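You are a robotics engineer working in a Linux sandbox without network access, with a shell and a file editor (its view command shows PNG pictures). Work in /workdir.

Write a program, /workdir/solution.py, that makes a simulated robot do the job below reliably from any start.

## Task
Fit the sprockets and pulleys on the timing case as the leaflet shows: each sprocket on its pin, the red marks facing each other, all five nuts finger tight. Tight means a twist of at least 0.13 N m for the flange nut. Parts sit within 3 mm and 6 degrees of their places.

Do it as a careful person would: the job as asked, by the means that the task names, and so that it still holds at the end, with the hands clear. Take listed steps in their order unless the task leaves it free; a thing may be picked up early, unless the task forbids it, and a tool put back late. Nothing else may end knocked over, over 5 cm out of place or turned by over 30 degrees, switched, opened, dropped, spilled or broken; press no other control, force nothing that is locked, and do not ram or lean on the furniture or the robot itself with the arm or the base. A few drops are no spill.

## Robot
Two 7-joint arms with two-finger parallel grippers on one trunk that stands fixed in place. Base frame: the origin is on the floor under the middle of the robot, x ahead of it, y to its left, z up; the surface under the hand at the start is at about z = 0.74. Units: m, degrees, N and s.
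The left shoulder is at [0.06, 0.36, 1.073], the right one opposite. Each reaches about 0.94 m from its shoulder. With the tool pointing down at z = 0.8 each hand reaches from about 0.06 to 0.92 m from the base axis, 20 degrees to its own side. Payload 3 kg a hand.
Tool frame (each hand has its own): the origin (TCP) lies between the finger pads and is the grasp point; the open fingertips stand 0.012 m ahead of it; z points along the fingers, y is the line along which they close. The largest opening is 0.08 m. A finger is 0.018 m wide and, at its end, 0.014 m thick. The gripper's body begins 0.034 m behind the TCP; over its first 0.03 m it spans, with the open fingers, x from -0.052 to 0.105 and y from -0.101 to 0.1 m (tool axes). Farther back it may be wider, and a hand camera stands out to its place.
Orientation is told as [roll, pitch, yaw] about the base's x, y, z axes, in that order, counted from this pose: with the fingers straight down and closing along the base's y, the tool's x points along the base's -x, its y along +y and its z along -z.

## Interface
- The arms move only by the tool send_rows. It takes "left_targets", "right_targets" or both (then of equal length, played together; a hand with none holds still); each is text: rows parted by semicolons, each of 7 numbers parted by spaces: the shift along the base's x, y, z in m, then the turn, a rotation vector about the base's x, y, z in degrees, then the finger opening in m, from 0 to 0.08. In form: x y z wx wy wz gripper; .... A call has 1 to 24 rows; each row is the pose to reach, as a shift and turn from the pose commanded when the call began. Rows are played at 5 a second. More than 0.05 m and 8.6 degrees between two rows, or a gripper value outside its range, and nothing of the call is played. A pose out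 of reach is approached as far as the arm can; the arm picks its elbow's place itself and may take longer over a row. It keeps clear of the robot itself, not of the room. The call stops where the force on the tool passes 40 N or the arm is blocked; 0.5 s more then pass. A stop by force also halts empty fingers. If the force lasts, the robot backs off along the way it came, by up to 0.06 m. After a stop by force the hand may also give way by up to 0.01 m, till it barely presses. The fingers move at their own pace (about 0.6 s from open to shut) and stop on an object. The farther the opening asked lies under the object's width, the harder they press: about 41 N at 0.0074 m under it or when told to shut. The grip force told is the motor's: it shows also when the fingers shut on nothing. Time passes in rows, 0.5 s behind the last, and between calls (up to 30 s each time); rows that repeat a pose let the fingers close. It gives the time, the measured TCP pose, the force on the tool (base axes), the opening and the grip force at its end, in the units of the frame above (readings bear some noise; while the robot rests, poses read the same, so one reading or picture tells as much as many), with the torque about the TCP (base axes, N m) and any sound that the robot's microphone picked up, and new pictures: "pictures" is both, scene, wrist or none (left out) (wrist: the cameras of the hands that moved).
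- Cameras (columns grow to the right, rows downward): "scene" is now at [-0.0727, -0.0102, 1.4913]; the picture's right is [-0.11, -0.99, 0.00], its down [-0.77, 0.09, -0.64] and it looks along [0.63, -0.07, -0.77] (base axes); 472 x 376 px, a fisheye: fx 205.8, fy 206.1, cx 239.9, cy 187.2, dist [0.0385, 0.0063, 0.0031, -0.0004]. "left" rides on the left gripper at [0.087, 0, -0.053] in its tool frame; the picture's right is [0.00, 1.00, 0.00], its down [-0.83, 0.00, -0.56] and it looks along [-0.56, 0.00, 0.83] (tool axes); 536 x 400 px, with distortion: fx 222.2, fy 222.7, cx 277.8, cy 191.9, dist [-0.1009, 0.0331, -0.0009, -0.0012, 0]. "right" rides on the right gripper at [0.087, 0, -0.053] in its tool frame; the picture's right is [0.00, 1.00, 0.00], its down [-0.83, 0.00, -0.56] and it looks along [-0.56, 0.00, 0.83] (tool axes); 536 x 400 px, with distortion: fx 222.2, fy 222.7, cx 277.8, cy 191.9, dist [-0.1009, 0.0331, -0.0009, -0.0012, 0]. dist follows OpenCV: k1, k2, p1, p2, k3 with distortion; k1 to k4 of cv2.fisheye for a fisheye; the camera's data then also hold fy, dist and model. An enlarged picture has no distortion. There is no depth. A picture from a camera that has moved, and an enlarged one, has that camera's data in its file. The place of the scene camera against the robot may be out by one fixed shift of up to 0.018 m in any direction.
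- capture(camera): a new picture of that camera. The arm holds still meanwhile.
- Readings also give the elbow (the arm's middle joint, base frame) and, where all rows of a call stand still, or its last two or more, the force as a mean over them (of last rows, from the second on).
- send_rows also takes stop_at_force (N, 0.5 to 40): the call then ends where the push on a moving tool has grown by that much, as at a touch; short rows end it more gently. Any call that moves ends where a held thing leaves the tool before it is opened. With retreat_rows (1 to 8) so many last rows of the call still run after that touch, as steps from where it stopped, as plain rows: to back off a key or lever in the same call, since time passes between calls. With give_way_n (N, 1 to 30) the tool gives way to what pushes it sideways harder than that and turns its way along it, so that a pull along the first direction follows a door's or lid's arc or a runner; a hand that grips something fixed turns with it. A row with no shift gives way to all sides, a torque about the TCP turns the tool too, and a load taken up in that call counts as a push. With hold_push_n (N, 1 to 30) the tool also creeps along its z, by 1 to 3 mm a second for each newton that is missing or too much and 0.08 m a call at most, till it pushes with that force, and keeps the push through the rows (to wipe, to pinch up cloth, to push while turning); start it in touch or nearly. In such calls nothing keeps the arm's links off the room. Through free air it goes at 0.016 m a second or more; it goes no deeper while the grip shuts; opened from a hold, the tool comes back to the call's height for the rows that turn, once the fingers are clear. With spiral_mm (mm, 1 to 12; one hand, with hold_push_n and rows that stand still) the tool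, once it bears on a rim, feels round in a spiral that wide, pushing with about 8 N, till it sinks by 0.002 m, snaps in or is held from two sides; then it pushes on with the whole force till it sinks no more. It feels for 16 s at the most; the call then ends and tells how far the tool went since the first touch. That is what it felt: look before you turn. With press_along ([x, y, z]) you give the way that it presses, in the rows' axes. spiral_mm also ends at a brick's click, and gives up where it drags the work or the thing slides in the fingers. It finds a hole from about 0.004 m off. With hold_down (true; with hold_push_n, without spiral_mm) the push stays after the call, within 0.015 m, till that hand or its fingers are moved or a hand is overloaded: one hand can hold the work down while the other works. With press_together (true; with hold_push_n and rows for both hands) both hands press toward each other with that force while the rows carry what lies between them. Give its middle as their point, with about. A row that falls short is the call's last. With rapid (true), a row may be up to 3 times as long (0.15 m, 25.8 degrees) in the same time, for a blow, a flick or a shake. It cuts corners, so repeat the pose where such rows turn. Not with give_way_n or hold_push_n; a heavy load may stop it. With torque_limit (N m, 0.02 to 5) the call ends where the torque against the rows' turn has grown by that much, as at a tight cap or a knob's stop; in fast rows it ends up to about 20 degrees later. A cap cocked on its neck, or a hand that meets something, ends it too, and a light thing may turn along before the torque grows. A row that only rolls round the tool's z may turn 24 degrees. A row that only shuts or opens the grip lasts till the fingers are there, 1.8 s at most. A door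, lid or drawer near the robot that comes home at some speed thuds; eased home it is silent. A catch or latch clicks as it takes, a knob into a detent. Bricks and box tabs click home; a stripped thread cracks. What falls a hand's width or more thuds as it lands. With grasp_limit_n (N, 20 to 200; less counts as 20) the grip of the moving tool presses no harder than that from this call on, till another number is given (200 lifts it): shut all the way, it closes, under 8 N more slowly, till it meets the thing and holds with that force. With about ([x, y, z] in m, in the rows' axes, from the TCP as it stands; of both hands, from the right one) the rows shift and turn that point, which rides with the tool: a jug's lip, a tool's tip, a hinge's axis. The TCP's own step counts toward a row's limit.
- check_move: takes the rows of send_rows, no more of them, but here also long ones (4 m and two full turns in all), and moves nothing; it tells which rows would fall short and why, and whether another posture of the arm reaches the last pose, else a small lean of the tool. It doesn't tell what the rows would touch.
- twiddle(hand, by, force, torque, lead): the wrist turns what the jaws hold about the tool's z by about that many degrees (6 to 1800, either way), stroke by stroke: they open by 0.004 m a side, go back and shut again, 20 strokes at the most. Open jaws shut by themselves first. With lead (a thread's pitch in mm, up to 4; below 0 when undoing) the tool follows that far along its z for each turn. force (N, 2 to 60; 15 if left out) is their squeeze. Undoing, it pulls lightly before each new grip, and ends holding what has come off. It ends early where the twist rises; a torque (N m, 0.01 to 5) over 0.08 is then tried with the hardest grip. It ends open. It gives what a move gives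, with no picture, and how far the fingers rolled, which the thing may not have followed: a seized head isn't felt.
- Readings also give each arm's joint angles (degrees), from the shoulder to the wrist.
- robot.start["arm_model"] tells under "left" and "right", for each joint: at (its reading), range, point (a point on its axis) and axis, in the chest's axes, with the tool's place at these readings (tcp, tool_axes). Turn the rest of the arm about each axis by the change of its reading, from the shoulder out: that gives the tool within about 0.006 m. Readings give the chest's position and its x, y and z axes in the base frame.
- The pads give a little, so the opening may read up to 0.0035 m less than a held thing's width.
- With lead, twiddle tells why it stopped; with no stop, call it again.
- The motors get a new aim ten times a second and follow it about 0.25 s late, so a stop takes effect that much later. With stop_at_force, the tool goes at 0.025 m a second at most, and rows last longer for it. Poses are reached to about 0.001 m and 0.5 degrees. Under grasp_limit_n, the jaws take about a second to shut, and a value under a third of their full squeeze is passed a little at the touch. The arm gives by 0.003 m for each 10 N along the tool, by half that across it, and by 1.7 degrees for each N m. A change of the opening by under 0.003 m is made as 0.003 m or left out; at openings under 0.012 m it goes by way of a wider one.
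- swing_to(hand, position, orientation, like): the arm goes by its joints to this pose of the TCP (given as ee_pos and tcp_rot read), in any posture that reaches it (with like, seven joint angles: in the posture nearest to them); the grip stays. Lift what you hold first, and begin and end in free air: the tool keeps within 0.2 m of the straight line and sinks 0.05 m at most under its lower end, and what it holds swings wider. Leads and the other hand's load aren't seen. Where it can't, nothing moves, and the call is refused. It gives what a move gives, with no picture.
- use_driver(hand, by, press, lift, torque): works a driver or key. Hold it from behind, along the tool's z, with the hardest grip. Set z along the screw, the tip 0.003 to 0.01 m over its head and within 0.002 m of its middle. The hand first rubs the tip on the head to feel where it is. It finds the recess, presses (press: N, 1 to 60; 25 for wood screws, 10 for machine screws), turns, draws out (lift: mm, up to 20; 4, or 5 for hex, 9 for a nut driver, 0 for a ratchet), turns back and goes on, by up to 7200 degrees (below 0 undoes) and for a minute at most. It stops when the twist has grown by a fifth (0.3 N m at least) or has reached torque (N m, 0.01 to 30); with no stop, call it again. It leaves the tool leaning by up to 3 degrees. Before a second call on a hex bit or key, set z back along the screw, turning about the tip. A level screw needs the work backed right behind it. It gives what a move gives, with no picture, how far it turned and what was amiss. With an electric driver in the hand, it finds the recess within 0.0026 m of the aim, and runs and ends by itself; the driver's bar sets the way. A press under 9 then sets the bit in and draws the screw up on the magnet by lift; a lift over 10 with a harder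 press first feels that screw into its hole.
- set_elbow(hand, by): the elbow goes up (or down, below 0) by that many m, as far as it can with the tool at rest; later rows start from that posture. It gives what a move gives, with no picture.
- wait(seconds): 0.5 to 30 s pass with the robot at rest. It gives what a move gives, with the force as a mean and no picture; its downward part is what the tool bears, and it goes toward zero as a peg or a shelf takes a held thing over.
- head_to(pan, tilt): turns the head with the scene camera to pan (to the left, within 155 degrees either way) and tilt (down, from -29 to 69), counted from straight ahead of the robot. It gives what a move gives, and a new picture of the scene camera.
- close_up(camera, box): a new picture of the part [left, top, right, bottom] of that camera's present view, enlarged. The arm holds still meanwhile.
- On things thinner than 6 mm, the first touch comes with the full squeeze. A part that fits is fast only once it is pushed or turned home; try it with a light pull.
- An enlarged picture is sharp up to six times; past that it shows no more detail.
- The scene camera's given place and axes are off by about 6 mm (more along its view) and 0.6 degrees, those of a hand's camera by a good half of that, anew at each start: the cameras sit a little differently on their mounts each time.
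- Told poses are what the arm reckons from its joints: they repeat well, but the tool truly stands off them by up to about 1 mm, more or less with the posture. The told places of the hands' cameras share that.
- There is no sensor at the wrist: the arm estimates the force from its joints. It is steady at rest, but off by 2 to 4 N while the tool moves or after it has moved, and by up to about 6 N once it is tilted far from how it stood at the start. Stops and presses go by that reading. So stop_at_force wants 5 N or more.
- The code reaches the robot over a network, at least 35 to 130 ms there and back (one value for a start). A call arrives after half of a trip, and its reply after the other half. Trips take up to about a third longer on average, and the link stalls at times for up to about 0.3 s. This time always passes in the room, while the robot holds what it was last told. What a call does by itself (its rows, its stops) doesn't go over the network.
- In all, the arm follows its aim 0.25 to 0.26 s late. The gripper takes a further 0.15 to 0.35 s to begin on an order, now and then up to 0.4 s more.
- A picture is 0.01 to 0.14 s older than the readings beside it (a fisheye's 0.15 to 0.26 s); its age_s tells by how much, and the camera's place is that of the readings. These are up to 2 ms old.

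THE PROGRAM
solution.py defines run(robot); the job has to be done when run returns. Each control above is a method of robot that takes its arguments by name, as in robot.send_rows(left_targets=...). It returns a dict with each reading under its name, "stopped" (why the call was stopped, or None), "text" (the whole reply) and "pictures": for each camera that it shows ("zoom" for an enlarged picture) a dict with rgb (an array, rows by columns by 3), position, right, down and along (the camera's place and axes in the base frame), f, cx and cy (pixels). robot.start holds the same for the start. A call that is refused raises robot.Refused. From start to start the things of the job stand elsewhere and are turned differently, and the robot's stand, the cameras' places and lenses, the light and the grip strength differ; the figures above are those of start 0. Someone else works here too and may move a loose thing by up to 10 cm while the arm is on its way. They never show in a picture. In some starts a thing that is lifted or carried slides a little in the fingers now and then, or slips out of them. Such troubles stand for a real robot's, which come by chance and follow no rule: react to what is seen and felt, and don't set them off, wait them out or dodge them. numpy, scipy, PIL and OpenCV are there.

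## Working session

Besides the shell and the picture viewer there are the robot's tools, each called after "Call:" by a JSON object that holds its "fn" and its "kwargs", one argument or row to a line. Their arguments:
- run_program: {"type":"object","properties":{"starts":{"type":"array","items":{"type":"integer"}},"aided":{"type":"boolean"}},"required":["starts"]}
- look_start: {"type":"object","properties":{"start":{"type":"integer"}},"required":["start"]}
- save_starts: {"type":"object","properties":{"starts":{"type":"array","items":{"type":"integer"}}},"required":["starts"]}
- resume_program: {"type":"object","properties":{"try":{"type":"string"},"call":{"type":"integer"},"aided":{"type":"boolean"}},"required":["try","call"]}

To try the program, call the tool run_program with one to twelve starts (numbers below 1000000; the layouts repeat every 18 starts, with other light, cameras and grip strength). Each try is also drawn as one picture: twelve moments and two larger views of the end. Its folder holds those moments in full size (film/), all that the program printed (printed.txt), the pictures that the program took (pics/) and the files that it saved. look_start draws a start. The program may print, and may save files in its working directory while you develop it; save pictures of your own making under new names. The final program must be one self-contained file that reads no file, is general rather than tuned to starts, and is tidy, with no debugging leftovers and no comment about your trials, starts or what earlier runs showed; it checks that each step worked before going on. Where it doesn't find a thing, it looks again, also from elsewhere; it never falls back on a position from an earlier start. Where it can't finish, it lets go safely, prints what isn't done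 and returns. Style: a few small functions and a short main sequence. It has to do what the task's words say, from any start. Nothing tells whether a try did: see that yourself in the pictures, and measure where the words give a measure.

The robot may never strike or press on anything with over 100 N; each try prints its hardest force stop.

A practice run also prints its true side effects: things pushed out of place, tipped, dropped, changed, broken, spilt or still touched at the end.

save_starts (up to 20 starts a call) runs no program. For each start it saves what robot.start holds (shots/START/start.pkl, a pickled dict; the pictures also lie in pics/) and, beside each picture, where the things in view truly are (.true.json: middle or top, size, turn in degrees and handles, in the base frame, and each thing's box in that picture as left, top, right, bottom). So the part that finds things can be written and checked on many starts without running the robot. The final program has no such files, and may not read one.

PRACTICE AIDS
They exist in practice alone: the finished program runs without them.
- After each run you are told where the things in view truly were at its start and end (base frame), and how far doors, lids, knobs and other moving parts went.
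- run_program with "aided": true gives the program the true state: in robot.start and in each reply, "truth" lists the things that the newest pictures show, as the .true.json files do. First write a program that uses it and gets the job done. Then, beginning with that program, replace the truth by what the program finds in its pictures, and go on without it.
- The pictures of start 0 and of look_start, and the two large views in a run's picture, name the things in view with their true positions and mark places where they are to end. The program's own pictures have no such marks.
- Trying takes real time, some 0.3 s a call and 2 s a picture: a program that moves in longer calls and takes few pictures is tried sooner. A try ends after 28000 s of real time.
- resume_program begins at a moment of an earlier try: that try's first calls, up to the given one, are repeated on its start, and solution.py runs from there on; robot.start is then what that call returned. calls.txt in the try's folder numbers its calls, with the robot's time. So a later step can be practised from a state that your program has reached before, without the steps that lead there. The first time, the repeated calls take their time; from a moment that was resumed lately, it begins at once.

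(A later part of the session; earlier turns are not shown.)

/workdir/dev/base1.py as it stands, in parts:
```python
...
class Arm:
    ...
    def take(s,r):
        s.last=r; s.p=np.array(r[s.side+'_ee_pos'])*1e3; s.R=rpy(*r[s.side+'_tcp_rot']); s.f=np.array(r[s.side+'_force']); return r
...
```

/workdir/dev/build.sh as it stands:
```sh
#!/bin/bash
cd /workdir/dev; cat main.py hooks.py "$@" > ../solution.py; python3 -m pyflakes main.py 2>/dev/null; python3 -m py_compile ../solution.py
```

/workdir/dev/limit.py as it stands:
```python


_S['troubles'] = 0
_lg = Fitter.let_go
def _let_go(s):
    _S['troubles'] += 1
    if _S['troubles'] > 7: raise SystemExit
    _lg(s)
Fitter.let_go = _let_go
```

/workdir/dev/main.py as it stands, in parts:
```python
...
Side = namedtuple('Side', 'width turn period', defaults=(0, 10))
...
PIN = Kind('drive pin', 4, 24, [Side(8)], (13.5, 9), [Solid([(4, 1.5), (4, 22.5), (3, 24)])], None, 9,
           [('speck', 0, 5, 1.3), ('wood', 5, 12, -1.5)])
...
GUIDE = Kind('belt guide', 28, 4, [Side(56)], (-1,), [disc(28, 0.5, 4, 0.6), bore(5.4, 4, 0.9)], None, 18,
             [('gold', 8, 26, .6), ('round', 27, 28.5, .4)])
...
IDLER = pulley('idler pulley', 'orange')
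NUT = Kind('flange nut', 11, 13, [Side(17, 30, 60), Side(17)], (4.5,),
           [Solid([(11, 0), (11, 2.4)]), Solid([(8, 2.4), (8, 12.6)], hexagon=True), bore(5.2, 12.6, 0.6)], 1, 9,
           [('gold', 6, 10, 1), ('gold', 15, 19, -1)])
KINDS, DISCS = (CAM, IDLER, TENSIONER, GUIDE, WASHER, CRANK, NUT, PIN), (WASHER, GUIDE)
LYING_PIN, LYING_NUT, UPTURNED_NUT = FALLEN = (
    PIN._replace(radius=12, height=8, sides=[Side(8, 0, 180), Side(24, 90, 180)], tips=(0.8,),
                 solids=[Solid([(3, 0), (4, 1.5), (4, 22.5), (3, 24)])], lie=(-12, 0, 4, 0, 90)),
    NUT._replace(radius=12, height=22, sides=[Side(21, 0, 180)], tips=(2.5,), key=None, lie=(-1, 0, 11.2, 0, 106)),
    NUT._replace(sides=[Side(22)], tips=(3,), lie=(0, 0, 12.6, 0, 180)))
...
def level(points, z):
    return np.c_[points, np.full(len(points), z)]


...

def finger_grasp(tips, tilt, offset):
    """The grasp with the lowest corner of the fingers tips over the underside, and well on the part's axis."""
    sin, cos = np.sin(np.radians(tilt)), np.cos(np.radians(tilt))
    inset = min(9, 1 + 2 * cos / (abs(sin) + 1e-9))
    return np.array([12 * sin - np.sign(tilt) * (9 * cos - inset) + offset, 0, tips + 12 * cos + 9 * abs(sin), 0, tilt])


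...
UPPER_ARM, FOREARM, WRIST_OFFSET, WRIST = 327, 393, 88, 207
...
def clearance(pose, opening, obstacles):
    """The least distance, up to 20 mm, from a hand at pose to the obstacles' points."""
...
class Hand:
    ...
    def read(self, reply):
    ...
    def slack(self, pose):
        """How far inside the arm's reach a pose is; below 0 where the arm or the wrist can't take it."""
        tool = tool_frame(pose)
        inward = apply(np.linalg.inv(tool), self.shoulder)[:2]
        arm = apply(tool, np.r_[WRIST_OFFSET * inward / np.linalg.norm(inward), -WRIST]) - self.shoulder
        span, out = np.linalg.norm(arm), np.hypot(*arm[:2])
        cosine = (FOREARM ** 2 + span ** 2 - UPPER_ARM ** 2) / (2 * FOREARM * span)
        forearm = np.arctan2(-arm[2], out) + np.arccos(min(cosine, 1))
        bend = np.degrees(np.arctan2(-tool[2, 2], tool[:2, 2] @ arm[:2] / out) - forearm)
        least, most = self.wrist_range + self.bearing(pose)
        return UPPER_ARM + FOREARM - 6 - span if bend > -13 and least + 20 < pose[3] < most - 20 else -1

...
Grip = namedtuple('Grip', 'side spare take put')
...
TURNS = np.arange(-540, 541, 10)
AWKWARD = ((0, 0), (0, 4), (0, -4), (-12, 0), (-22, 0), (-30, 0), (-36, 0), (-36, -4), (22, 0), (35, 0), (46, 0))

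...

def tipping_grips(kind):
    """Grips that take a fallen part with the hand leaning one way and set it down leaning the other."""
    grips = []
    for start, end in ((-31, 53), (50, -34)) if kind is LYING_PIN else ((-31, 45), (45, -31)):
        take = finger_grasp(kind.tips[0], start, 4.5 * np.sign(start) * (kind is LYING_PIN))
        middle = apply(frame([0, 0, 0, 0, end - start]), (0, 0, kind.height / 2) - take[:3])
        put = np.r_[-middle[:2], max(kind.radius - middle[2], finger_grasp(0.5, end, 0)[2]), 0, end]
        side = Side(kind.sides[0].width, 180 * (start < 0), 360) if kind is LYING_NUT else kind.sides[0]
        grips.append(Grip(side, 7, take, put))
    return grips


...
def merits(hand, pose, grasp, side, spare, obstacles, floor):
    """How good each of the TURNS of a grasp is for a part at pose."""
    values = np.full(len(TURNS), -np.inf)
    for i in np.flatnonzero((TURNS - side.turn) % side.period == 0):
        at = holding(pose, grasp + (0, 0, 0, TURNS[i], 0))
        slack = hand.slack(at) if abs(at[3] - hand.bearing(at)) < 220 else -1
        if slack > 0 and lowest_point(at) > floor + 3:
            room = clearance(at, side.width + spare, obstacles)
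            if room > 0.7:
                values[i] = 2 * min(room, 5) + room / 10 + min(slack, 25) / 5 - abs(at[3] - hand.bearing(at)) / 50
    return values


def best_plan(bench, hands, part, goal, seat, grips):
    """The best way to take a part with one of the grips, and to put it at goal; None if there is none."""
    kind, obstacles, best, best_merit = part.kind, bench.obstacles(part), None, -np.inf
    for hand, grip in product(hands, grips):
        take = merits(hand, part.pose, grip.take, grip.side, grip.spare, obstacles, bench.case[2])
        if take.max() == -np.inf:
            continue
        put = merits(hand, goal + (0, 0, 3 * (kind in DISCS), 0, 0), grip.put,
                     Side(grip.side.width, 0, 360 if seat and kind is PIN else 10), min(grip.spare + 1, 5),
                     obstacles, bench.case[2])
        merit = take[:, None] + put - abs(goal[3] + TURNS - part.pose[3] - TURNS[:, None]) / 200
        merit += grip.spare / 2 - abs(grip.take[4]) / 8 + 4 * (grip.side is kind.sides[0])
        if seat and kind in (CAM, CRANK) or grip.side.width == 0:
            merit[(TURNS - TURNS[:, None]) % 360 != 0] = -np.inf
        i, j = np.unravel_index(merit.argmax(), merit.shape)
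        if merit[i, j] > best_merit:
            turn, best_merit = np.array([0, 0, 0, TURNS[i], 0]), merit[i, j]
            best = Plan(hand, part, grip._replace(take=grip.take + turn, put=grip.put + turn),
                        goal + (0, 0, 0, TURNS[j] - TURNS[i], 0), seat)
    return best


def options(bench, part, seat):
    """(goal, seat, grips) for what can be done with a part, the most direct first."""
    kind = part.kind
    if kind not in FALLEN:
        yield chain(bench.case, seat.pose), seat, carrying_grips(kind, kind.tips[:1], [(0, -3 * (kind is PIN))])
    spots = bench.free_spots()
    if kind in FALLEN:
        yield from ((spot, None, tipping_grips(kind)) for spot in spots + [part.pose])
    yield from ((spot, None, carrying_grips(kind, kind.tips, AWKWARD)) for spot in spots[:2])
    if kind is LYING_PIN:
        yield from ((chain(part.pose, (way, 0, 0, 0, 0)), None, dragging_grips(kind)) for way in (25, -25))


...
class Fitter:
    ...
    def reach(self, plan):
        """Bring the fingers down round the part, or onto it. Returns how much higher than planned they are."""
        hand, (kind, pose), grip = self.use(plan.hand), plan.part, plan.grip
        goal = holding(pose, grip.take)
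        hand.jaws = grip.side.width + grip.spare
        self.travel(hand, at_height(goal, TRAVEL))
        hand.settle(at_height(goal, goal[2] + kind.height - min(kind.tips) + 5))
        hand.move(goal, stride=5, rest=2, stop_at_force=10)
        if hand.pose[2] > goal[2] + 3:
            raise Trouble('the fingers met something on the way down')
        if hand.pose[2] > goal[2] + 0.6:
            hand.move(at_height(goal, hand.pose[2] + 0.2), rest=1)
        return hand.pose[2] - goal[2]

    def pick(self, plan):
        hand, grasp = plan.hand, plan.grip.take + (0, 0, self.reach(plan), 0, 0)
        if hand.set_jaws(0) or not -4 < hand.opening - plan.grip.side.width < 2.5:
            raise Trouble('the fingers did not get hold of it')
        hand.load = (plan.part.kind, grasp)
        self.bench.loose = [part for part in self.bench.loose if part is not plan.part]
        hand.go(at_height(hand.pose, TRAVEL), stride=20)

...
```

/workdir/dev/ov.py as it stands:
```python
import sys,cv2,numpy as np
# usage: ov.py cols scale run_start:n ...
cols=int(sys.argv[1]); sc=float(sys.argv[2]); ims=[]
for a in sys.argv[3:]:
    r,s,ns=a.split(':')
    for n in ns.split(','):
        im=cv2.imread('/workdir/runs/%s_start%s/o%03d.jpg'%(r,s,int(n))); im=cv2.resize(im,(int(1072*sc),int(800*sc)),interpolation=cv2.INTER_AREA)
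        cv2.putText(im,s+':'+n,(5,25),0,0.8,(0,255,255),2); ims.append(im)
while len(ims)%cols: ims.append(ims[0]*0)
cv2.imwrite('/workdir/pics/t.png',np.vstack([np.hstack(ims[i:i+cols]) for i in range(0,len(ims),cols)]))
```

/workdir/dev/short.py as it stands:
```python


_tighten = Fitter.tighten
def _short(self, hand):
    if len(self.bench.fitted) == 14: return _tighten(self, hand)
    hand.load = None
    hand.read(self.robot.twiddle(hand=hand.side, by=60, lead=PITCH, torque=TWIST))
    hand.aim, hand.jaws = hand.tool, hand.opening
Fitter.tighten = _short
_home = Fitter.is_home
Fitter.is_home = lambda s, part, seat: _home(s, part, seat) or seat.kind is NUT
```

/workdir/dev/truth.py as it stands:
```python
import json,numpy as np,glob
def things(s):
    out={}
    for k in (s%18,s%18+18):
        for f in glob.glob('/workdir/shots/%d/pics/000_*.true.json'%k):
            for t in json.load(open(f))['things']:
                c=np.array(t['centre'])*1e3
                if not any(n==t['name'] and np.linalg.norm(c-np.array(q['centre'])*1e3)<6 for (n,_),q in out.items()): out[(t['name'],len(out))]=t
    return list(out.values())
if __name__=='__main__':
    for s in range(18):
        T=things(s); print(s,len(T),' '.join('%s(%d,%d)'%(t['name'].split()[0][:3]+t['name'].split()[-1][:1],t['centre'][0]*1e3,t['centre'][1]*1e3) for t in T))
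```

View /workdir/pics/t.png

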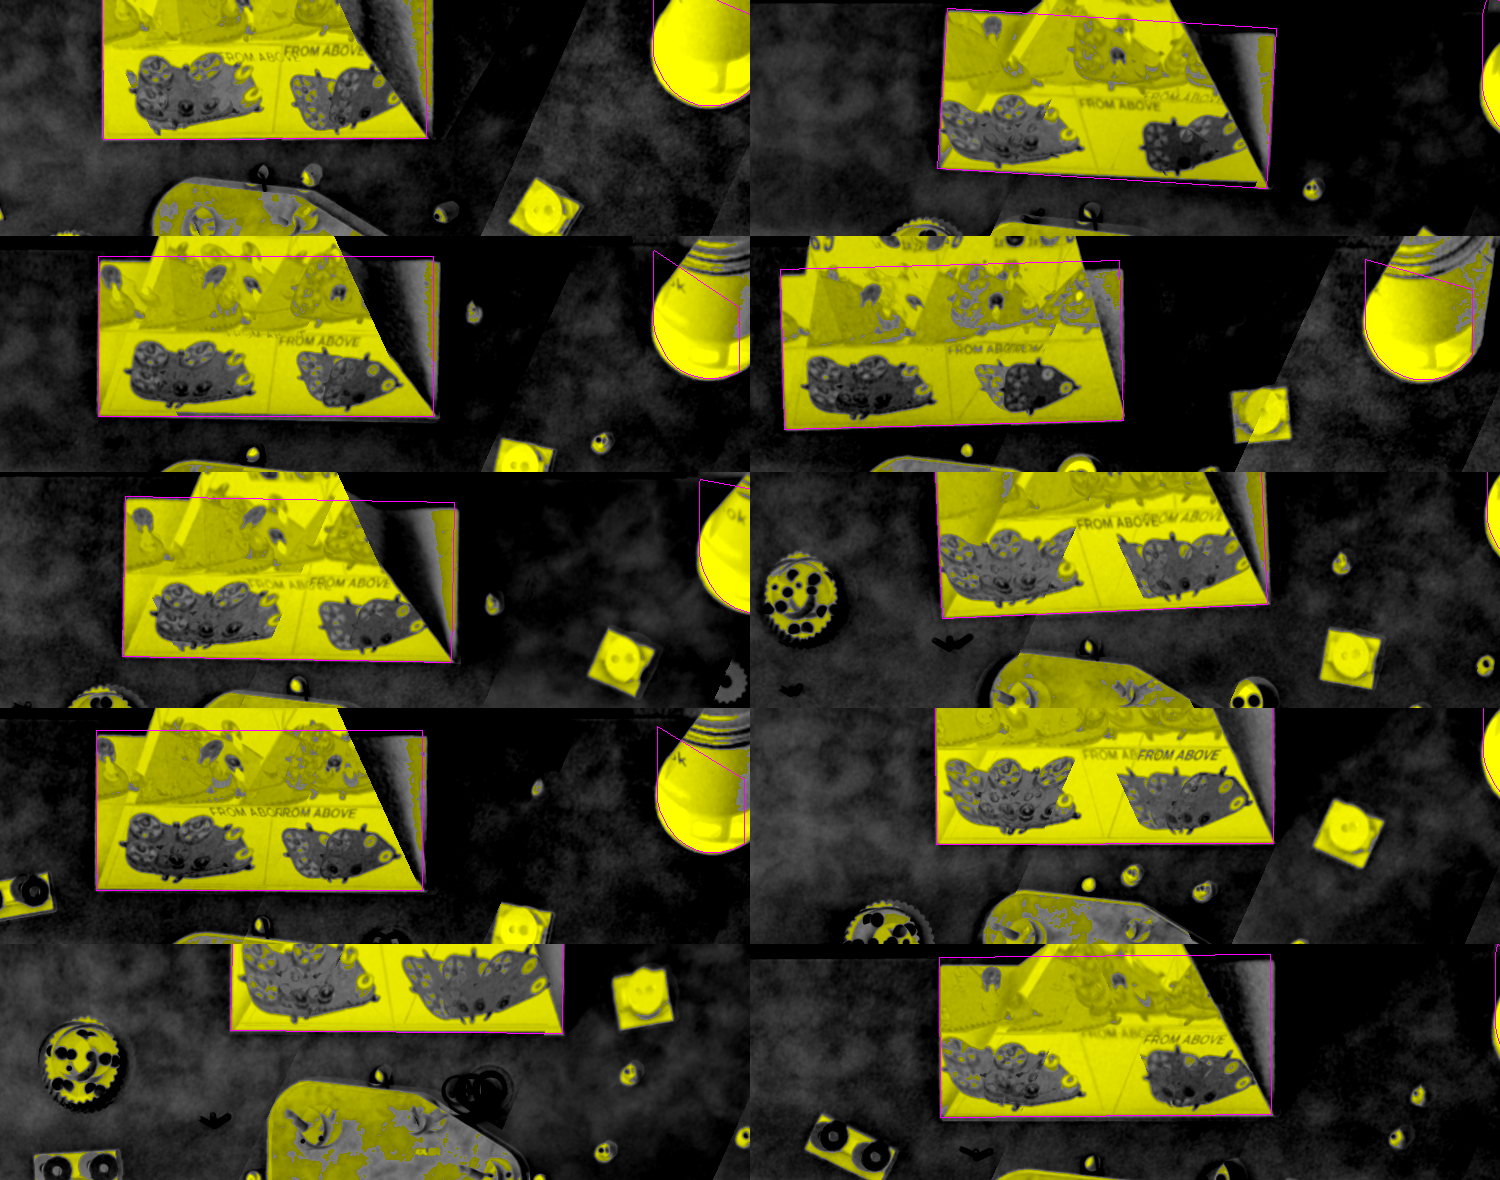

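```bash
cd /workdir/dev; cat > ed.py <<'E'
def edit(*pairs, f='/workdir/dev/main.py'):
    s=open(f).read()
    for a,b in zip(pairs[::2],pairs[1::2]):
        assert s.count(a)==1, (s.count(a), a)
        s=s.replace(a,b)
    open(f,'w').write(s)
def between(a,b,new,f='/workdir/dev/main.py'):
    s=open(f).read(); assert s.count(a)==1,(s.count(a),a); i=s.index(a); j=s.index(b,i) if b else len(s); open(f,'w').write(s[:i]+new+s[j:])
E
python3 - <<'E'
from ed import *
edit("UPPER_ARM + FOREARM - 6 - span","UPPER_ARM + FOREARM - 3 - span",
"def finger_grasp(tips, tilt, offset):","def finger_grasp(tips, tilt, offset, aside=0):",
"    return np.array([12 * sin - np.sign(tilt) * (9 * cos - inset) + offset, 0, tips + 12 * cos + 9 * abs(sin), 0, tilt])",
"    ahead = 12 * sin - np.sign(tilt) * (9 * cos - inset) + offset\n    return np.array([ahead, aside, tips + 12 * cos + 9 * abs(sin), 0, tilt])",
"[Side(17, 30, 60), Side(17)], (4.5,)","[Side(17, 30, 60), Side(17)], (4.5, 7.5)",
"""            room = clearance(at, side.width + spare, obstacles)
""","""            room = min(clearance(at, side.width + spare + 2 * aside, obstacles) for aside in {0, abs(grasp[1])})
""",
"""        put = merits(hand, goal + (0, 0, 3 * (kind in DISCS), 0, 0), grip.put,
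                     Side(grip.side.width, 0, 360 if seat and kind is PIN else 10), min(grip.spare + 1, 5),
                     obstacles, bench.case[2])
""","""        side = Side(grip.side.width, 0, 360 if seat and kind is PIN else 10)
        put = merits(hand, goal, grip.put, side, min(grip.spare + 1, 5), obstacles, bench.case[2])
""",
"""    if kind is LYING_PIN:
        yield from ((chain""","""    if kind.name == NUT.name:
        yield from ((spot, None, carrying_grips(kind, kind.tips, CRAMPED)) for spot in spots[:2])
    if kind is LYING_PIN:
        yield from ((chain""",
"        hand.jaws = grip.side.width + grip.spare\n","        hand.jaws = min(80, grip.side.width + grip.spare + 2 * abs(grip.take[1]))\n",
"plan.grip.take + (0, 0, self.reach(plan), 0, 0)","plan.grip.take * (1, 0, 1, 1, 1) + (0, 0, self.reach(plan), 0, 0)",
)
between("AWKWARD = ","def tipping_grips",'''# Stances of the hand, as (tilt, offset, aside). Where it stands aside, one finger sweeps the part to the other.
AWKWARD = [(0, 0), (0, 4), (0, -4), (-12, 0), (-22, 0), (-30, 0), (-30, -4), (-36, -4), (22, 0), (35, 0), (46, 0)]
CRAMPED = list(product((-4, -32, -36), (4, -4), (0, 27, -27)))


def carrying_grips(kind, all_tips, stances):
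    """Grips that keep the part level. A disc is let fall the last bit, to keep the hand off the table."""
    grips = []
    for side, spare, tips, stance in product(kind.sides, (5,) if kind is GUIDE else (9, 4), all_tips, stances):
        fall = (5 if stance[0] >= -30 else 10) * (kind in DISCS)
        grips.append(Grip(side, spare, finger_grasp(tips, *stance), finger_grasp(tips + fall, *stance[:2])))
    return grips


''')
E
./build.sh short.py limit.py; (python3 off1.py 6 0 > /tmp/a.txt 2>&1 & python3 off1.py 10 11 > /tmp/b.txt 2>&1; wait); cat /tmp/a.txt /tmp/b.txt
```

```text
6 [656.8  61.5 740.    1.    0. ] 15 [3.2 3.7 1.7 2.4 4.6 4.  3.6 5.3 6.2 6.4 7.4 5.3 1.3 3.6 1.5] t 2.7 8.7
    drive:l*w0,t0>0,-87/-87v3(712,131) l*w24,t0>0,-87/-50v3(410,0) l*w8,t-31>53,40/-110v3(430,-140) r30/1v3 drive:r62/181v3 cam s:l59/-29v3 cam s:l-156/-9v3 sproc:l-62/-29v3 sproc:l-2/-29v3 crank:r-7/141v3 belt :r65/21v3 tensi:r30/31v3 idler:r-16/21v3 flang:r*w17,t-4>-4,-3/40v3(410,0) l-40/-29v3 flang:l-148/-29v3 flang:r-6/21v3 flang:r77/31v3 flang:r-7/21v3 t 13.3
0 [710.5  12.5 740.    0.    0. ] 15 [4.1 6.5 2.1 1.1 2.6 2.7 3.  1.6 3.7 2.6 2.8 3.6 2.9 5.8 1.3] t 2.5 9.9
    drive:l-11/0v3 drive:l-14/-180v3 cam s:l28/-30v3 cam s:l12/-160v3 sproc:l-56/-30v3 sproc:l-6/-30v3 crank:r-29/30v3 belt :r*w56,t-36>-36,20/0v3(470,0) r40/10v3 tensi:r-27/30v3 idler:r7/20v3 flang:r-1/30v3 flang:r15/30v3 flang:r0/10v3 flang:r10/20v3 flang:r-6/20v3 t 2.3
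10 [661.8 159.7 740.   -1.    0. ] 15 [3.8 4.3 3.9 5.4 4.8 4.3 4.1 3.7 2.2 3.  2.7 3.  5.7 6.3 9.4] t 2.5 8.6
    drive:l-1/-1v3 drive:l11/-181v3 cam s:l77/-21v3 cam s:l-60/-1v3 sproc:l-38/-21v3 sproc:l12/-21v3 crank:l-122/39v3 belt :r8/29v3 tensi:r-7/39v3 idler:r37/29v3 flang:l*w17,t0>0,-10/-40v3(410,0) l-20/-21v3 flang:r42/39v3 flang:r-9/29v3 flang:r51/39v3 flang:r37/29v3 t 4.4
11 [606.8 169.  740.    1.    0. ] 15 [ 8.7 14.9  2.4  7.4  2.5  8.3  8.1  2.  12.8  4.4  3.6  3.8  9.7  7.   6.8] t 2.1 9.6
    drive:l*w8,t-12>-12,-5/-60v3(410,-280) l-60/1v3 drive:l2/-179v3 cam s:l63/-19v3 cam s:l-38/21v3 sproc:l-39/-19v3 sproc:l11/-19v3 crank:l30/-79v3 belt :r8/31v3 tensi:r35/41v3 idler:r19/31v3 flang:l-23/-19v3 flang:r41/41v3 flang:r-1/31v3 flang:r*w17,t-36>-36,67/90v2(410,-20) r40/41v3 flang:r23/31v3 t 8.2
```

Call:
{"fn": "run_program", "kwargs": {
  "starts": [6,11,10,1,2,12],
  "aided": true
}}

```text
start 6: the program ran to its end; ended at 844 s after 361 calls; force stops 0; side effects: none; picture: runs/020_start6/film.png
truly, at the start (base frame, m): drive pin middle [0.688, 0.13, 0.744], turned 93.0 degrees; cam sprocket middle [0.508, 0.147, 0.755], turned -146.0 degrees; sprocket washer middle [0.686, 0.385, 0.756], turned -92.0 degrees; cam sprocket middle [0.711, 0.241, 0.755], turned -91.0 degrees; sprocket washer middle [0.684, 0.329, 0.756], turned -92.0 degrees; crank sprocket middle [0.582, -0.327, 0.753], turned 123.0 degrees; belt guide middle [0.85, -0.342, 0.756], turned -115.0 degrees; idler pulley middle [0.679, -0.551, 0.753], turned 164.0 degrees; tensioner pulley middle [0.581, -0.22, 0.753], turned 100.0 degrees; flange nut middle [0.541, -0.086, 0.746], turned -138.0 degrees; flange nut middle [0.608, -0.451, 0.746], turned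 -157.0 degrees; flange nut middle [0.78, -0.16, 0.746], turned -86.0 degrees; flange nut middle [0.706, -0.281, 0.746], turned 107.0 degrees; flange nut middle [0.8, -0.071, 0.746], turned 7.0 degrees; pin rack middle [0.6, 0.345, 0.748], turned -90.0 degrees; washer rest middle [0.685, 0.357, 0.747], turned -92.0 degrees
truly, at the end (base frame, m): drive pin middle [0.688, 0.13, 0.744], turned 93.0 degrees; cam sprocket middle [0.603, 0.063, 0.783], turned 0.0 degrees; sprocket washer middle [0.603, 0.063, 0.8], turned -122.0 degrees; cam sprocket middle [0.717, 0.063, 0.783], turned -178.0 degrees; sprocket washer middle [0.716, 0.063, 0.8], turned -62.0 degrees; crank sprocket middle [0.66, -0.162, 0.781], turned -91.0 degrees; belt guide middle [0.661, -0.162, 0.796], turned -155.0 degrees; idler pulley middle [0.726, -0.067, 0.781], turned -156.0 degrees; tensioner pulley middle [0.594, -0.054, 0.781], turned 110.0 degrees; flange nut middle [0.603, 0.063, 0.818], turned -81.0 degrees; flange nut middle [0.726, -0.067, 0.801], turned -129.0 degrees; flange nut middle [0.717, 0.063, 0.818], turned -120.0 degrees; flange nut middle [0.66, -0.162, 0.813], turned -10.0 degrees; flange nut middle [0.594, -0.054, 0.81], turned -1.0 degrees
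drive pin at the near cam stud: none can be gripped where it is
cam sprocket at the far cam stud: the fingers did not get hold of it

start 11: the program ran to its end; ended at 767 s after 344 calls; force stops 0; side effects: none; picture: runs/020_start11/film.png
truly, at the start (base frame, m): drive pin middle [0.658, 0.36, 0.752], turned -158.0 degrees; cam sprocket middle [0.357, 0.281, 0.755], turned -58.0 degrees; sprocket washer middle [0.668, 0.508, 0.756], turned -69.0 degrees; drive pin middle [0.751, 0.254, 0.752], turned 175.0 degrees; cam sprocket middle [0.577, 0.313, 0.755], turned -97.0 degrees; sprocket washer middle [0.687, 0.456, 0.756], turned -69.0 degrees; crank sprocket middle [0.529, -0.063, 0.753], turned 20.0 degrees; belt guide middle [0.715, -0.25, 0.756], turned -102.0 degrees; idler pulley middle [0.62, -0.226, 0.753], turned -111.0 degrees; tensioner pulley middle [0.383, -0.133, 0.753], turned -155.0 degrees; flange nut middle [0.41, -0.029, 0.746], turned -169.0 degrees; flange nut middle [0.546, -0.284, 0.746], turned 89.0 degrees; flange nut middle [0.748, -0.349, 0.746], turned -127.0 degrees; flange nut middle [0.651, -0.145, 0.746], turned 7.0 degrees; flange nut middle [0.908, -0.189, 0.746], turned -133.0 degrees; guide rest middle [0.715, -0.25, 0.747], turned -102.0 degrees
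truly, at the end (base frame, m): drive pin middle [0.569, 0.163, 0.768], turned 15.0 degrees; cam sprocket middle [0.553, 0.163, 0.783], turned 1.0 degrees; sprocket washer middle [0.553, 0.162, 0.8], turned -99.0 degrees; drive pin middle [0.651, 0.163, 0.768], turned -174.0 degrees; cam sprocket middle [0.667, 0.163, 0.783], turned -178.0 degrees; sprocket washer middle [0.666, 0.163, 0.8], turned -49.0 degrees; crank sprocket middle [0.61, -0.062, 0.781], turned -91.0 degrees; belt guide middle [0.61, -0.063, 0.796], turned -82.0 degrees; idler pulley middle [0.676, 0.033, 0.781], turned -92.0 degrees; tensioner pulley middle [0.544, 0.046, 0.781], turned -155.0 degrees; flange nut middle [0.553, 0.163, 0.818], turned 141.0 degrees; flange nut middle [0.61, -0.062, 0.813], turned 58.0 degrees; flange nut middle [0.676, 0.033, 0.801], turned -120.0 degrees; flange nut middle [0.667, 0.163, 0.818], turned -50.0 degrees; flange nut middle [0.544, 0.046, 0.809], turned 179.0 degrees; pin rack middle [0.55, 0.445, 0.748], turned -90.0 degrees

start 10: the program ran to its end; ended at 865 s after 381 calls; force stops 0; side effects: none; picture: runs/020_start10/film.png
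truly, at the start (base frame, m): drive pin middle [0.806, 0.434, 0.752], turned 31.0 degrees; cam sprocket middle [0.475, 0.218, 0.755], turned -60.0 degrees; sprocket washer middle [0.725, 0.487, 0.756], turned -68.0 degrees; drive pin middle [0.555, 0.35, 0.752], turned -111.0 degrees; cam sprocket middle [0.66, 0.324, 0.755], turned -83.0 degrees; sprocket washer middle [0.746, 0.435, 0.756], turned -68.0 degrees; crank sprocket middle [0.526, -0.22, 0.753], turned 108.0 degrees; belt guide middle [0.744, -0.279, 0.756], turned -122.0 degrees; idler pulley middle [0.46, -0.023, 0.753], turned -143.0 degrees; tensioner pulley middle [0.639, -0.462, 0.753], turned -77.0 degrees; flange nut middle [0.785, 0.02, 0.746], turned 40.0 degrees; flange nut middle [0.53, -0.025, 0.746], turned -168.0 degrees; flange nut middle [0.611, -0.202, 0.746], turned 81.0 degrees; flange nut middle [0.739, -0.145, 0.746], turned 21.0 degrees; pin rack middle [0.6, 0.445, 0.748], turned -90.0 degrees; guide rest middle [0.744, -0.279, 0.747], turned -122.0 degrees
truly, at the end (base frame, m): drive pin middle [0.619, 0.163, 0.768], turned -151.0 degrees; cam sprocket middle [0.603, 0.163, 0.783], turned 1.0 degrees; sprocket washer middle [0.603, 0.164, 0.8], turned -96.0 degrees; drive pin middle [0.701, 0.163, 0.768], turned -106.0 degrees; cam sprocket middle [0.717, 0.163, 0.783], turned -178.0 degrees; sprocket washer middle [0.718, 0.163, 0.8], turned -48.0 degrees; crank sprocket middle [0.66, -0.062, 0.781], turned -88.0 degrees; belt guide middle [0.659, -0.062, 0.796], turned -104.0 degrees; idler pulley middle [0.726, 0.033, 0.781], turned -153.0 degrees; tensioner pulley middle [0.594, 0.046, 0.781], turned -27.0 degrees; flange nut middle [0.603, 0.163, 0.818], turned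 -50.0 degrees; flange nut middle [0.726, 0.033, 0.801], turned 120.0 degrees; flange nut middle [0.717, 0.163, 0.818], turned 69.0 degrees; flange nut middle [0.594, 0.046, 0.809], turned 10.0 degrees; flange nut middle [0.66, -0.062, 0.813], turned -1.0 degrees; pin rack middle [0.6, 0.445, 0.748], turned -90.0 degrees
cam sprocket at the near cam stud: the fingers met something on the way down

start 1: the program ran to its end; ended at 809 s after 344 calls; force stops 0; side effects: none; picture: runs/020_start1/film.png
truly, at the start (base frame, m): drive pin middle [0.62, 0.517, 0.752], turned 141.0 degrees; cam sprocket middle [0.44, 0.337, 0.755], turned -178.0 degrees; sprocket washer middle [0.642, 0.384, 0.756], turned -67.0 degrees; drive pin middle [0.732, 0.048, 0.752], turned 96.0 degrees; cam sprocket middle [0.672, 0.198, 0.755], turned 90.0 degrees; sprocket washer middle [0.664, 0.333, 0.756], turned -67.0 degrees; crank sprocket middle [0.449, -0.454, 0.753], turned 7.0 degrees; belt guide middle [0.681, -0.448, 0.756], turned -124.0 degrees; idler pulley middle [0.581, -0.348, 0.753], turned -89.0 degrees; tensioner pulley middle [0.386, -0.036, 0.753], turned -54.0 degrees; flange nut middle [0.718, -0.564, 0.746], turned 177.0 degrees; flange nut middle [0.694, -0.146, 0.746], turned -64.0 degrees; flange nut middle [0.772, -0.302, 0.746], turned -5.0 degrees; flange nut middle [0.653, -0.263, 0.746], turned -2.0 degrees; flange nut middle [0.462, -0.079, 0.746], turned -55.0 degrees; pin rack middle [0.55, 0.345, 0.748], turned -90.0 degrees
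truly, at the end (base frame, m): drive pin middle [0.569, 0.063, 0.768], turned -58.0 degrees; cam sprocket middle [0.553, 0.063, 0.783], turned 2.0 degrees; sprocket washer middle [0.554, 0.063, 0.8], turned -93.0 degrees; drive pin middle [0.651, 0.063, 0.768], turned 104.0 degrees; cam sprocket middle [0.667, 0.063, 0.783], turned 177.0 degrees; sprocket washer middle [0.667, 0.063, 0.8], turned -72.0 degrees; crank sprocket middle [0.61, -0.162, 0.781], turned -88.0 degrees; belt guide middle [0.61, -0.162, 0.796], turned -93.0 degrees; idler pulley middle [0.676, -0.067, 0.781], turned -69.0 degrees; tensioner pulley middle [0.544, -0.054, 0.781], turned -44.0 degrees; flange nut middle [0.676, -0.067, 0.801], turned -130.0 degrees; flange nut middle [0.667, 0.063, 0.818], turned -60.0 degrees; flange nut middle [0.544, -0.054, 0.809], turned 60.0 degrees; flange nut middle [0.61, -0.162, 0.813], turned -10.0 degrees; flange nut middle [0.553, 0.063, 0.818], turned -119.0 degrees; pin rack middle [0.55, 0.345, 0.748], turned -90.0 degrees

start 2: the program ran to its end; ended at 832 s after 373 calls; force stops 0; side effects: none; picture: runs/020_start2/film.png
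truly, at the start (base frame, m): drive pin middle [0.761, 0.415, 0.752], turned -161.0 degrees; cam sprocket middle [0.45, 0.204, 0.755], turned 24.0 degrees; sprocket washer middle [0.627, 0.44, 0.756], turned -84.0 degrees; drive pin middle [0.71, 0.371, 0.752], turned -98.0 degrees; cam sprocket middle [0.68, 0.278, 0.755], turned -110.0 degrees; sprocket washer middle [0.633, 0.385, 0.756], turned -84.0 degrees; crank sprocket middle [0.737, -0.5, 0.753], turned 104.0 degrees; belt guide middle [0.767, -0.37, 0.756], turned -114.0 degrees; idler pulley middle [0.673, -0.152, 0.753], turned -54.0 degrees; tensioner pulley middle [0.599, -0.281, 0.753], turned 79.0 degrees; flange nut middle [0.453, 0.076, 0.746], turned -116.0 degrees; flange nut middle [0.441, -0.42, 0.746], turned 34.0 degrees; flange nut middle [0.392, -0.04, 0.746], turned -128.0 degrees; flange nut middle [0.84, -0.211, 0.746], turned 97.0 degrees; flange nut middle [0.537, -0.465, 0.746], turned -146.0 degrees; pin rack middle [0.55, 0.395, 0.748], turned -90.0 degrees
truly, at the end (base frame, m): drive pin middle [0.569, 0.113, 0.768], turned 12.0 degrees; cam sprocket middle [0.553, 0.113, 0.783], turned 2.0 degrees; sprocket washer middle [0.553, 0.114, 0.8], turned -124.0 degrees; drive pin middle [0.651, 0.113, 0.768], turned -97.0 degrees; cam sprocket middle [0.667, 0.113, 0.783], turned -177.0 degrees; sprocket washer middle [0.667, 0.113, 0.8], turned -53.0 degrees; crank sprocket middle [0.61, -0.112, 0.781], turned -93.0 degrees; belt guide middle [0.61, -0.112, 0.796], turned -93.0 degrees; idler pulley middle [0.676, -0.017, 0.781], turned -14.0 degrees; tensioner pulley middle [0.544, -0.004, 0.781], turned 99.0 degrees; flange nut middle [0.667, 0.113, 0.818], turned 70.0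 degrees; flange nut middle [0.544, -0.004, 0.809], turned 0.0 degrees; flange nut middle [0.553, 0.113, 0.818], turned 179.0 degrees; flange nut middle [0.61, -0.112, 0.813], turned 0.0 degrees; flange nut middle [0.676, -0.017, 0.801], turned -119.0 degrees; pin rack middle [0.55, 0.395, 0.748], turned -90.0 degrees
flange nut at the far cam stud: the left hand was stopped: stopped in row 6 (left hand): the held thing left the tool; the commanded pose is now the measured one

start 12: the program ran to its end; ended at 500 s after 277 calls; force stops 0; side effects: none; picture: runs/020_start12/film.png
truly, at the start (base frame, m): drive pin middle [0.549, 0.345, 0.752], turned -27.0 degrees; cam sprocket middle [0.484, 0.127, 0.755], turned -122.0 degrees; sprocket washer middle [0.774, 0.192, 0.756], turned -90.0 degrees; drive pin middle [0.901, 0.263, 0.752], turned 128.0 degrees; cam sprocket middle [0.66, 0.127, 0.755], turned -88.0 degrees; sprocket washer middle [0.773, 0.136, 0.756], turned -90.0 degrees; crank sprocket middle [0.578, -0.33, 0.753], turned 133.0 degrees; belt guide middle [0.784, -0.491, 0.756], turned -106.0 degrees; idler pulley middle [0.498, -0.224, 0.753], turned -53.0 degrees; tensioner pulley middle [0.92, -0.421, 0.753], turned 47.0 degrees; flange nut middle [0.723, -0.363, 0.746], turned 180.0 degrees; flange nut middle [0.699, -0.308, 0.746], turned 87.0 degrees; flange nut middle [0.768, -0.377, 0.746], turned -32.0 degrees; flange nut middle [0.7, -0.595, 0.746], turned 87.0 degrees; flange nut middle [0.595, -0.426, 0.746], turned -152.0 degrees; pin rack middle [0.6, 0.245, 0.748], turned -90.0 degrees
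truly, at the end (base frame, m): drive pin middle [0.619, -0.037, 0.768], turned 150.0 degrees; cam sprocket middle [0.603, -0.037, 0.783], turned 1.0 degrees; sprocket washer middle [0.603, -0.036, 0.8], turned -108.0 degrees; drive pin middle [0.701, -0.037, 0.768], turned 75.0 degrees; cam sprocket middle [0.717, -0.037, 0.783], turned -176.0 degrees; sprocket washer middle [0.716, -0.037, 0.8], turned -80.0 degrees; crank sprocket middle [0.66, -0.262, 0.781], turned -90.0 degrees; belt guide middle [0.659, -0.262, 0.796], turned -86.0 degrees; idler pulley middle [0.498, -0.224, 0.753], turned -53.0 degrees; tensioner pulley middle [0.428, 0.001, 0.753], turned 52.0 degrees; flange nut middle [0.723, -0.363, 0.746], turned 180.0 degrees; flange nut middle [0.699, -0.308, 0.746], turned 87.0 degrees; flange nut middle [0.768, -0.377, 0.746], turned -32.0 degrees; flange nut middle [0.7, -0.595, 0.746], turned 87.0 degrees; flange nut middle [0.595, -0.426, 0.746], turned -152.0 degrees; guide rest middle [0.784, -0.491, 0.747], turned -106.0 degrees
cam sprocket at the far cam stud: the right hand was stopped: stopped in row 4 (right hand): the held thing left the tool; the commanded pose is now the measured one
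tensioner pulley at the tensioner stud: the right hand does not reach
tensioner pulley at the tensioner stud: the right hand does not reach
tensioner pulley at the tensioner stud: the right hand does not reach
tensioner pulley at the tensioner stud: the right hand does not reach
tensioner pulley at the tensioner stud: the right hand does not reach
tensioner pulley at the tensioner stud: the right hand does not reach
tensioner pulley at the tensioner stud: the right hand does not reach
```

```bash
cd /workdir; c() { sed 's/^ *//; s/  */ /g; s/ tall \[.*//; s/np.float64//g' | cut -c1-${1:-230}; }; grep -v "   send\|truth" runs/020_start6/log.txt | head -32 | c; echo; grep -B8 -A6 -m1 "does not reach" runs/020_start12/log.txt | c; grep "CHOOSE tens" runs/020_start12/log.txt | head -3 | c
```

```text
49.4 60 c33 align v008 place 12 [658.72 62.92 739.02 0.12 0. 2.86 -0.46 -4.74 -0.02 -0.12 0.1 ] d [ 1.97 0.17 -0.98 -0.88 0. ] share 0.78
73.4 88 c46 align v014 place 12 [660.45 63.2 741.13 0.08 0. -0.66 2.66 1.21 -0.15 0.08 0.1 ] d [ 3.69 0.44 1.13 -0.92 0. ] share 0.83
73.4 108 c46 FIND_PARTS cam s(712,240) cam s(509,147) idler(678,-551) tensi(579,-220) belt (847,-342) sproc(685,385) sproc(684,329) crank(580,-328) flang(799,-69) flang(604,-447) flang(539,-84) flang(779,-156) flang(700,-278) driv
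96.0 136 c50 seen v020 drive 90 [688.28 128.6 741.13 -1.19 0. ] d [-2.29 -0.49 0. ] share 0.46 {'0@741': 0.2, '0@757': 0.22, '90@741': 0.46, '90@757': 0.45}
96.0 138 c50 seen v020,v021 drive 90 [687.98 128.77 741.13 -0.07 0. ] d [-2.6 -0.32 0. ] share 0.39 {'0@741': 0.18, '0@757': 0.26, '90@741': 0.39, '90@757': 0.24}
96.0 138 c50 LOCATE True
101.5 144 c52 seen v022 drive 0 [383.36 184.98 741.13 -0. 0. ] d [0.67 0.29 0. ] share 0.86 {'0@741': 0.86, '90@741': 0.36}
101.5 144 c52 LOCATE True
101.5 144 c52 CHOOSE drive pin->far cam lie 0 [383.36 184.98 741.13 -0. 0. ] left (8, 9) take [ -3. 0. 25.5 -30. 0. ] put [-3. 25.5 0. ] goal [700.59 63.13 756.07 30.1 0. ] direct True
112.9 156 c59 align v023 in_hand 1 [ -2.84 0.09 25.4 -30. -0.57] d [ 0.16 0.09 0.02 0. -0.57] share 0.67
112.9 156 c59 align v023 in_hand 1 [ -5.38 -0.01 28.7 -30. 1.08] d [-2.38 -0.01 -0.68 0. 1.08] share 0.44
112.9 156 c59 align v023 in_hand 1 [ -2.96 0.08 33.59 -30. 0.06] d [0.04 0.08 0.22 0. 0.06] share 0.29
119.9 162 c63 ATTEMPT drive pin->far cam
121.8 165 c65 seen v024 drive 0 [701.51 62.82 757.6 0.08 0. ] d [ 0.06 -0.44 0.47] share 0.76 {'0@757': 0.76, '0@762': 0.72, '0@767': 0.56}
121.8 165 c65 LOCATE True
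121.8 165 c65 IS_HOME True [ 0.06 -0.44 0.47 -0. 0. ]
130.7 174 c69 seen v025 drive 90 [688.11 128.72 741.13 0.1 0. ] d [ 0.13 -0.05 0. ] share 0.45 {'0@741': 0.33, '0@757': 0.3, '90@741': 0.45, '90@757': 0.44}
130.7 176 c69 seen v025,v026 drive 90 [688.14 128.73 741.13 0.62 0. ] d [ 0.16 -0.03 0. ] share 0.50 {'0@741': 0.16, '0@757': 0.16, '90@741': 0.5, '90@757': 0.33}
130.7 176 c69 LOCATE True
130.7 177 c69 TROUBLE in choose none can be gripped where it is
130.7 177 c69 TROUBLE in attempt none can be gripped where it is
137.4 182 c73 seen v027 drive 0 [619.6 63.29 757.05 180.08 0. ] d [ 0.15 0.14 -0.08] share 0.62 {'0@757': 0.62, '0@762': 0.5, '0@767': 0.46}
137.4 182 c73 LOCATE True
137.4 182 c73 IS_HOME True [ 0.15 0.14 -0.08 0. 0. ]
141.1 185 c75 seen v028 cam s 0 [711.25 241.2 741.13 267.54 0. ] d [-0.35 1.01 0. ] share 0.82 {'0@741': 0.82}
141.1 185 c75 LOCATE True
141.1 186 c75 CHOOSE cam sprocket->far cam lie 0 [711.25 241.2 741.13 267.54 0. ] left (46, 9) take [ 0. 0. 27.5 -210. 0. ] put [ 0. 27.5 0. ] goal [716.59 63.16 768.07 180.1 0. ] direct True
148.9 192 c79 TROUBLE in attempt the fingers did not get hold of it
158.9 202 c85 seen v029 cam s 0 [717.4 63.22 767.36 183.46 0. ] d [-0.05 -0.05 -1.76] share 0.17 {'0@769': 0.17, '0@774': 0.13, '0@779': 0.09, '0@784': 0.07, '0@789': 0.1, '0@794': 0.04, '0@799': 0.1, '0@804': 0.09, '0@809': 0.08,
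164.8 210 c87 seen v029,v030 cam s 0 [717.36 63.18 767.49 183.89 0. ] d [-0.09 -0.09 -1.64] share 0.17 {'0@769': 0.17, '0@774': 0.15, '0@779': 0.08, '0@784': 0.08, '0@789': 0.07, '0@794': 0.08, '0@799': 0.11, '0@804': 0.11, '0@809
164.8 213 c87 seen v030,v031 cam s 0 [717.45 63.28 767.39 184.51 0. ] d [-0. 0. -1.73] share 0.15 {'0@769': 0.15, '0@774': 0.11, '0@779': 0.1, '0@784': 0.07, '0@789': 0.09, '0@794': 0.08, '0@799': 0.11, '0@804': 0.11, '0@809': 0.1
164.8 213 c87 LOCATE False

458.9 527 c241 truth tensioner pulley [428. 0. 768.] 52.0 tilt 0
461.7 530 c242 send r 10 [422.4 0.9 767.2] [-0.1, -36.0, 0.1] F [-0.9, -0.6, 0.3] T 0.08 g55.2 {'stop_at_force': 6} STOP stopped in row 10 (right hand): touch 
461.7 530 c242 truth tensioner pulley [428. 1. 753.] 52.0 tilt 0
462.9 531 c243 send r 2 [422.4 0.9 767.2] [-0.1, -36.0, 0.1] F [-0.5, -0.4, 0.0] T 0.11 g62.0 
464.5 533 c244 send r 5 [422.3 0.4 865.1] [-0.1, -35.9, 0.2] F [0.2, -1.0, -0.2] T 0.01 g62.0 
467.4 535 c245 send r 15 [ 384.4 -284.6 982.8] [-0.1, -17.4, 0.2] F [1.5, -1.2, 0.1] T 0.07 g62.0 ['right hand out of reach, approached as far as the arm can: row 8 (row 8: joint 3, 5, 6 at its end (1 is at the shoulder); short by
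468.2 536 c246 send r 7 [ 383. -289.3 982.4] [0.6, -17.0, 0.0] F [0.8, -1.8, 0.0] T 0.15 g62.0 ['right hand out of reach, approached as far as the arm can: row 1 (row 1: joint 3, 5, 6 at its end (1 is at the shoulder); short by 0.
469.1 537 c247 send r 7 [ 382.6 -292.3 982.6] [0.6, -17.0, 0.0] F [1.2, -1.2, -0.1] T 0.03 g62.0 ['right hand out of reach, approached as far as the arm can: row 1 (row 1: joint 3, 5, 6 at its end (1 is at the shoulder); short by 
469.1 537 c247 TROUBLE in locate the right hand does not reach
469.1 537 c247 TROUBLE in choose the right hand does not reach
469.1 537 c247 TROUBLE in attempt the right hand does not reach
470.5 538 c248 send r 2 [ 382.7 -292.2 982.6] [0.5, -16.9, 0.0] F [1.3, -1.0, -0.1] T 0.04 g69.1 
471.6 539 c249 send r 1 [ 382.3 -293.1 981.7] [0.5, -16.9, 0.0] F [0.7, -1.4, -0.1] T 0.15 g69.1 
474.0 541 c250 send r 10 [ 427.8 -264. 955.7] [0.0, -14.0, 0.1] F [1.2, -1.6, 0.2] T 0.19 g69.1 ['right hand out of reach, approached as far as the arm can: row 2 (row 2: joint 5, 6 at its end (1 is at the shoulder); short by 0.02
475.4 542 c251 send r 9 [ 445.9 -251.6 947.6] [0.0, -13.8, 0.0] F [-0.5, -1.0, -0.1] T 0.0 g69.1 ['right hand out of reach, approached as far as the arm can: row 1 (row 1: joint 5, 6 at its end (1 is at the shoulder); short by 0.0
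441.8 507 c232 CHOOSE tensioner pulley->tensioner lie 0 [ 922.5 -421.02 739.19 0.01 0. ] right (56, 9) take [ -7.53 0. 27. 0. -36. ] put [ -7.53 27. -36. ] goal [430. 0. 740.57 0. 0. ] direct False
```

```bash
cd /workdir/dev; python3 ov.py 3 0.5 020:6:27,24,25,26,20,21
```

```text
(no output)
```

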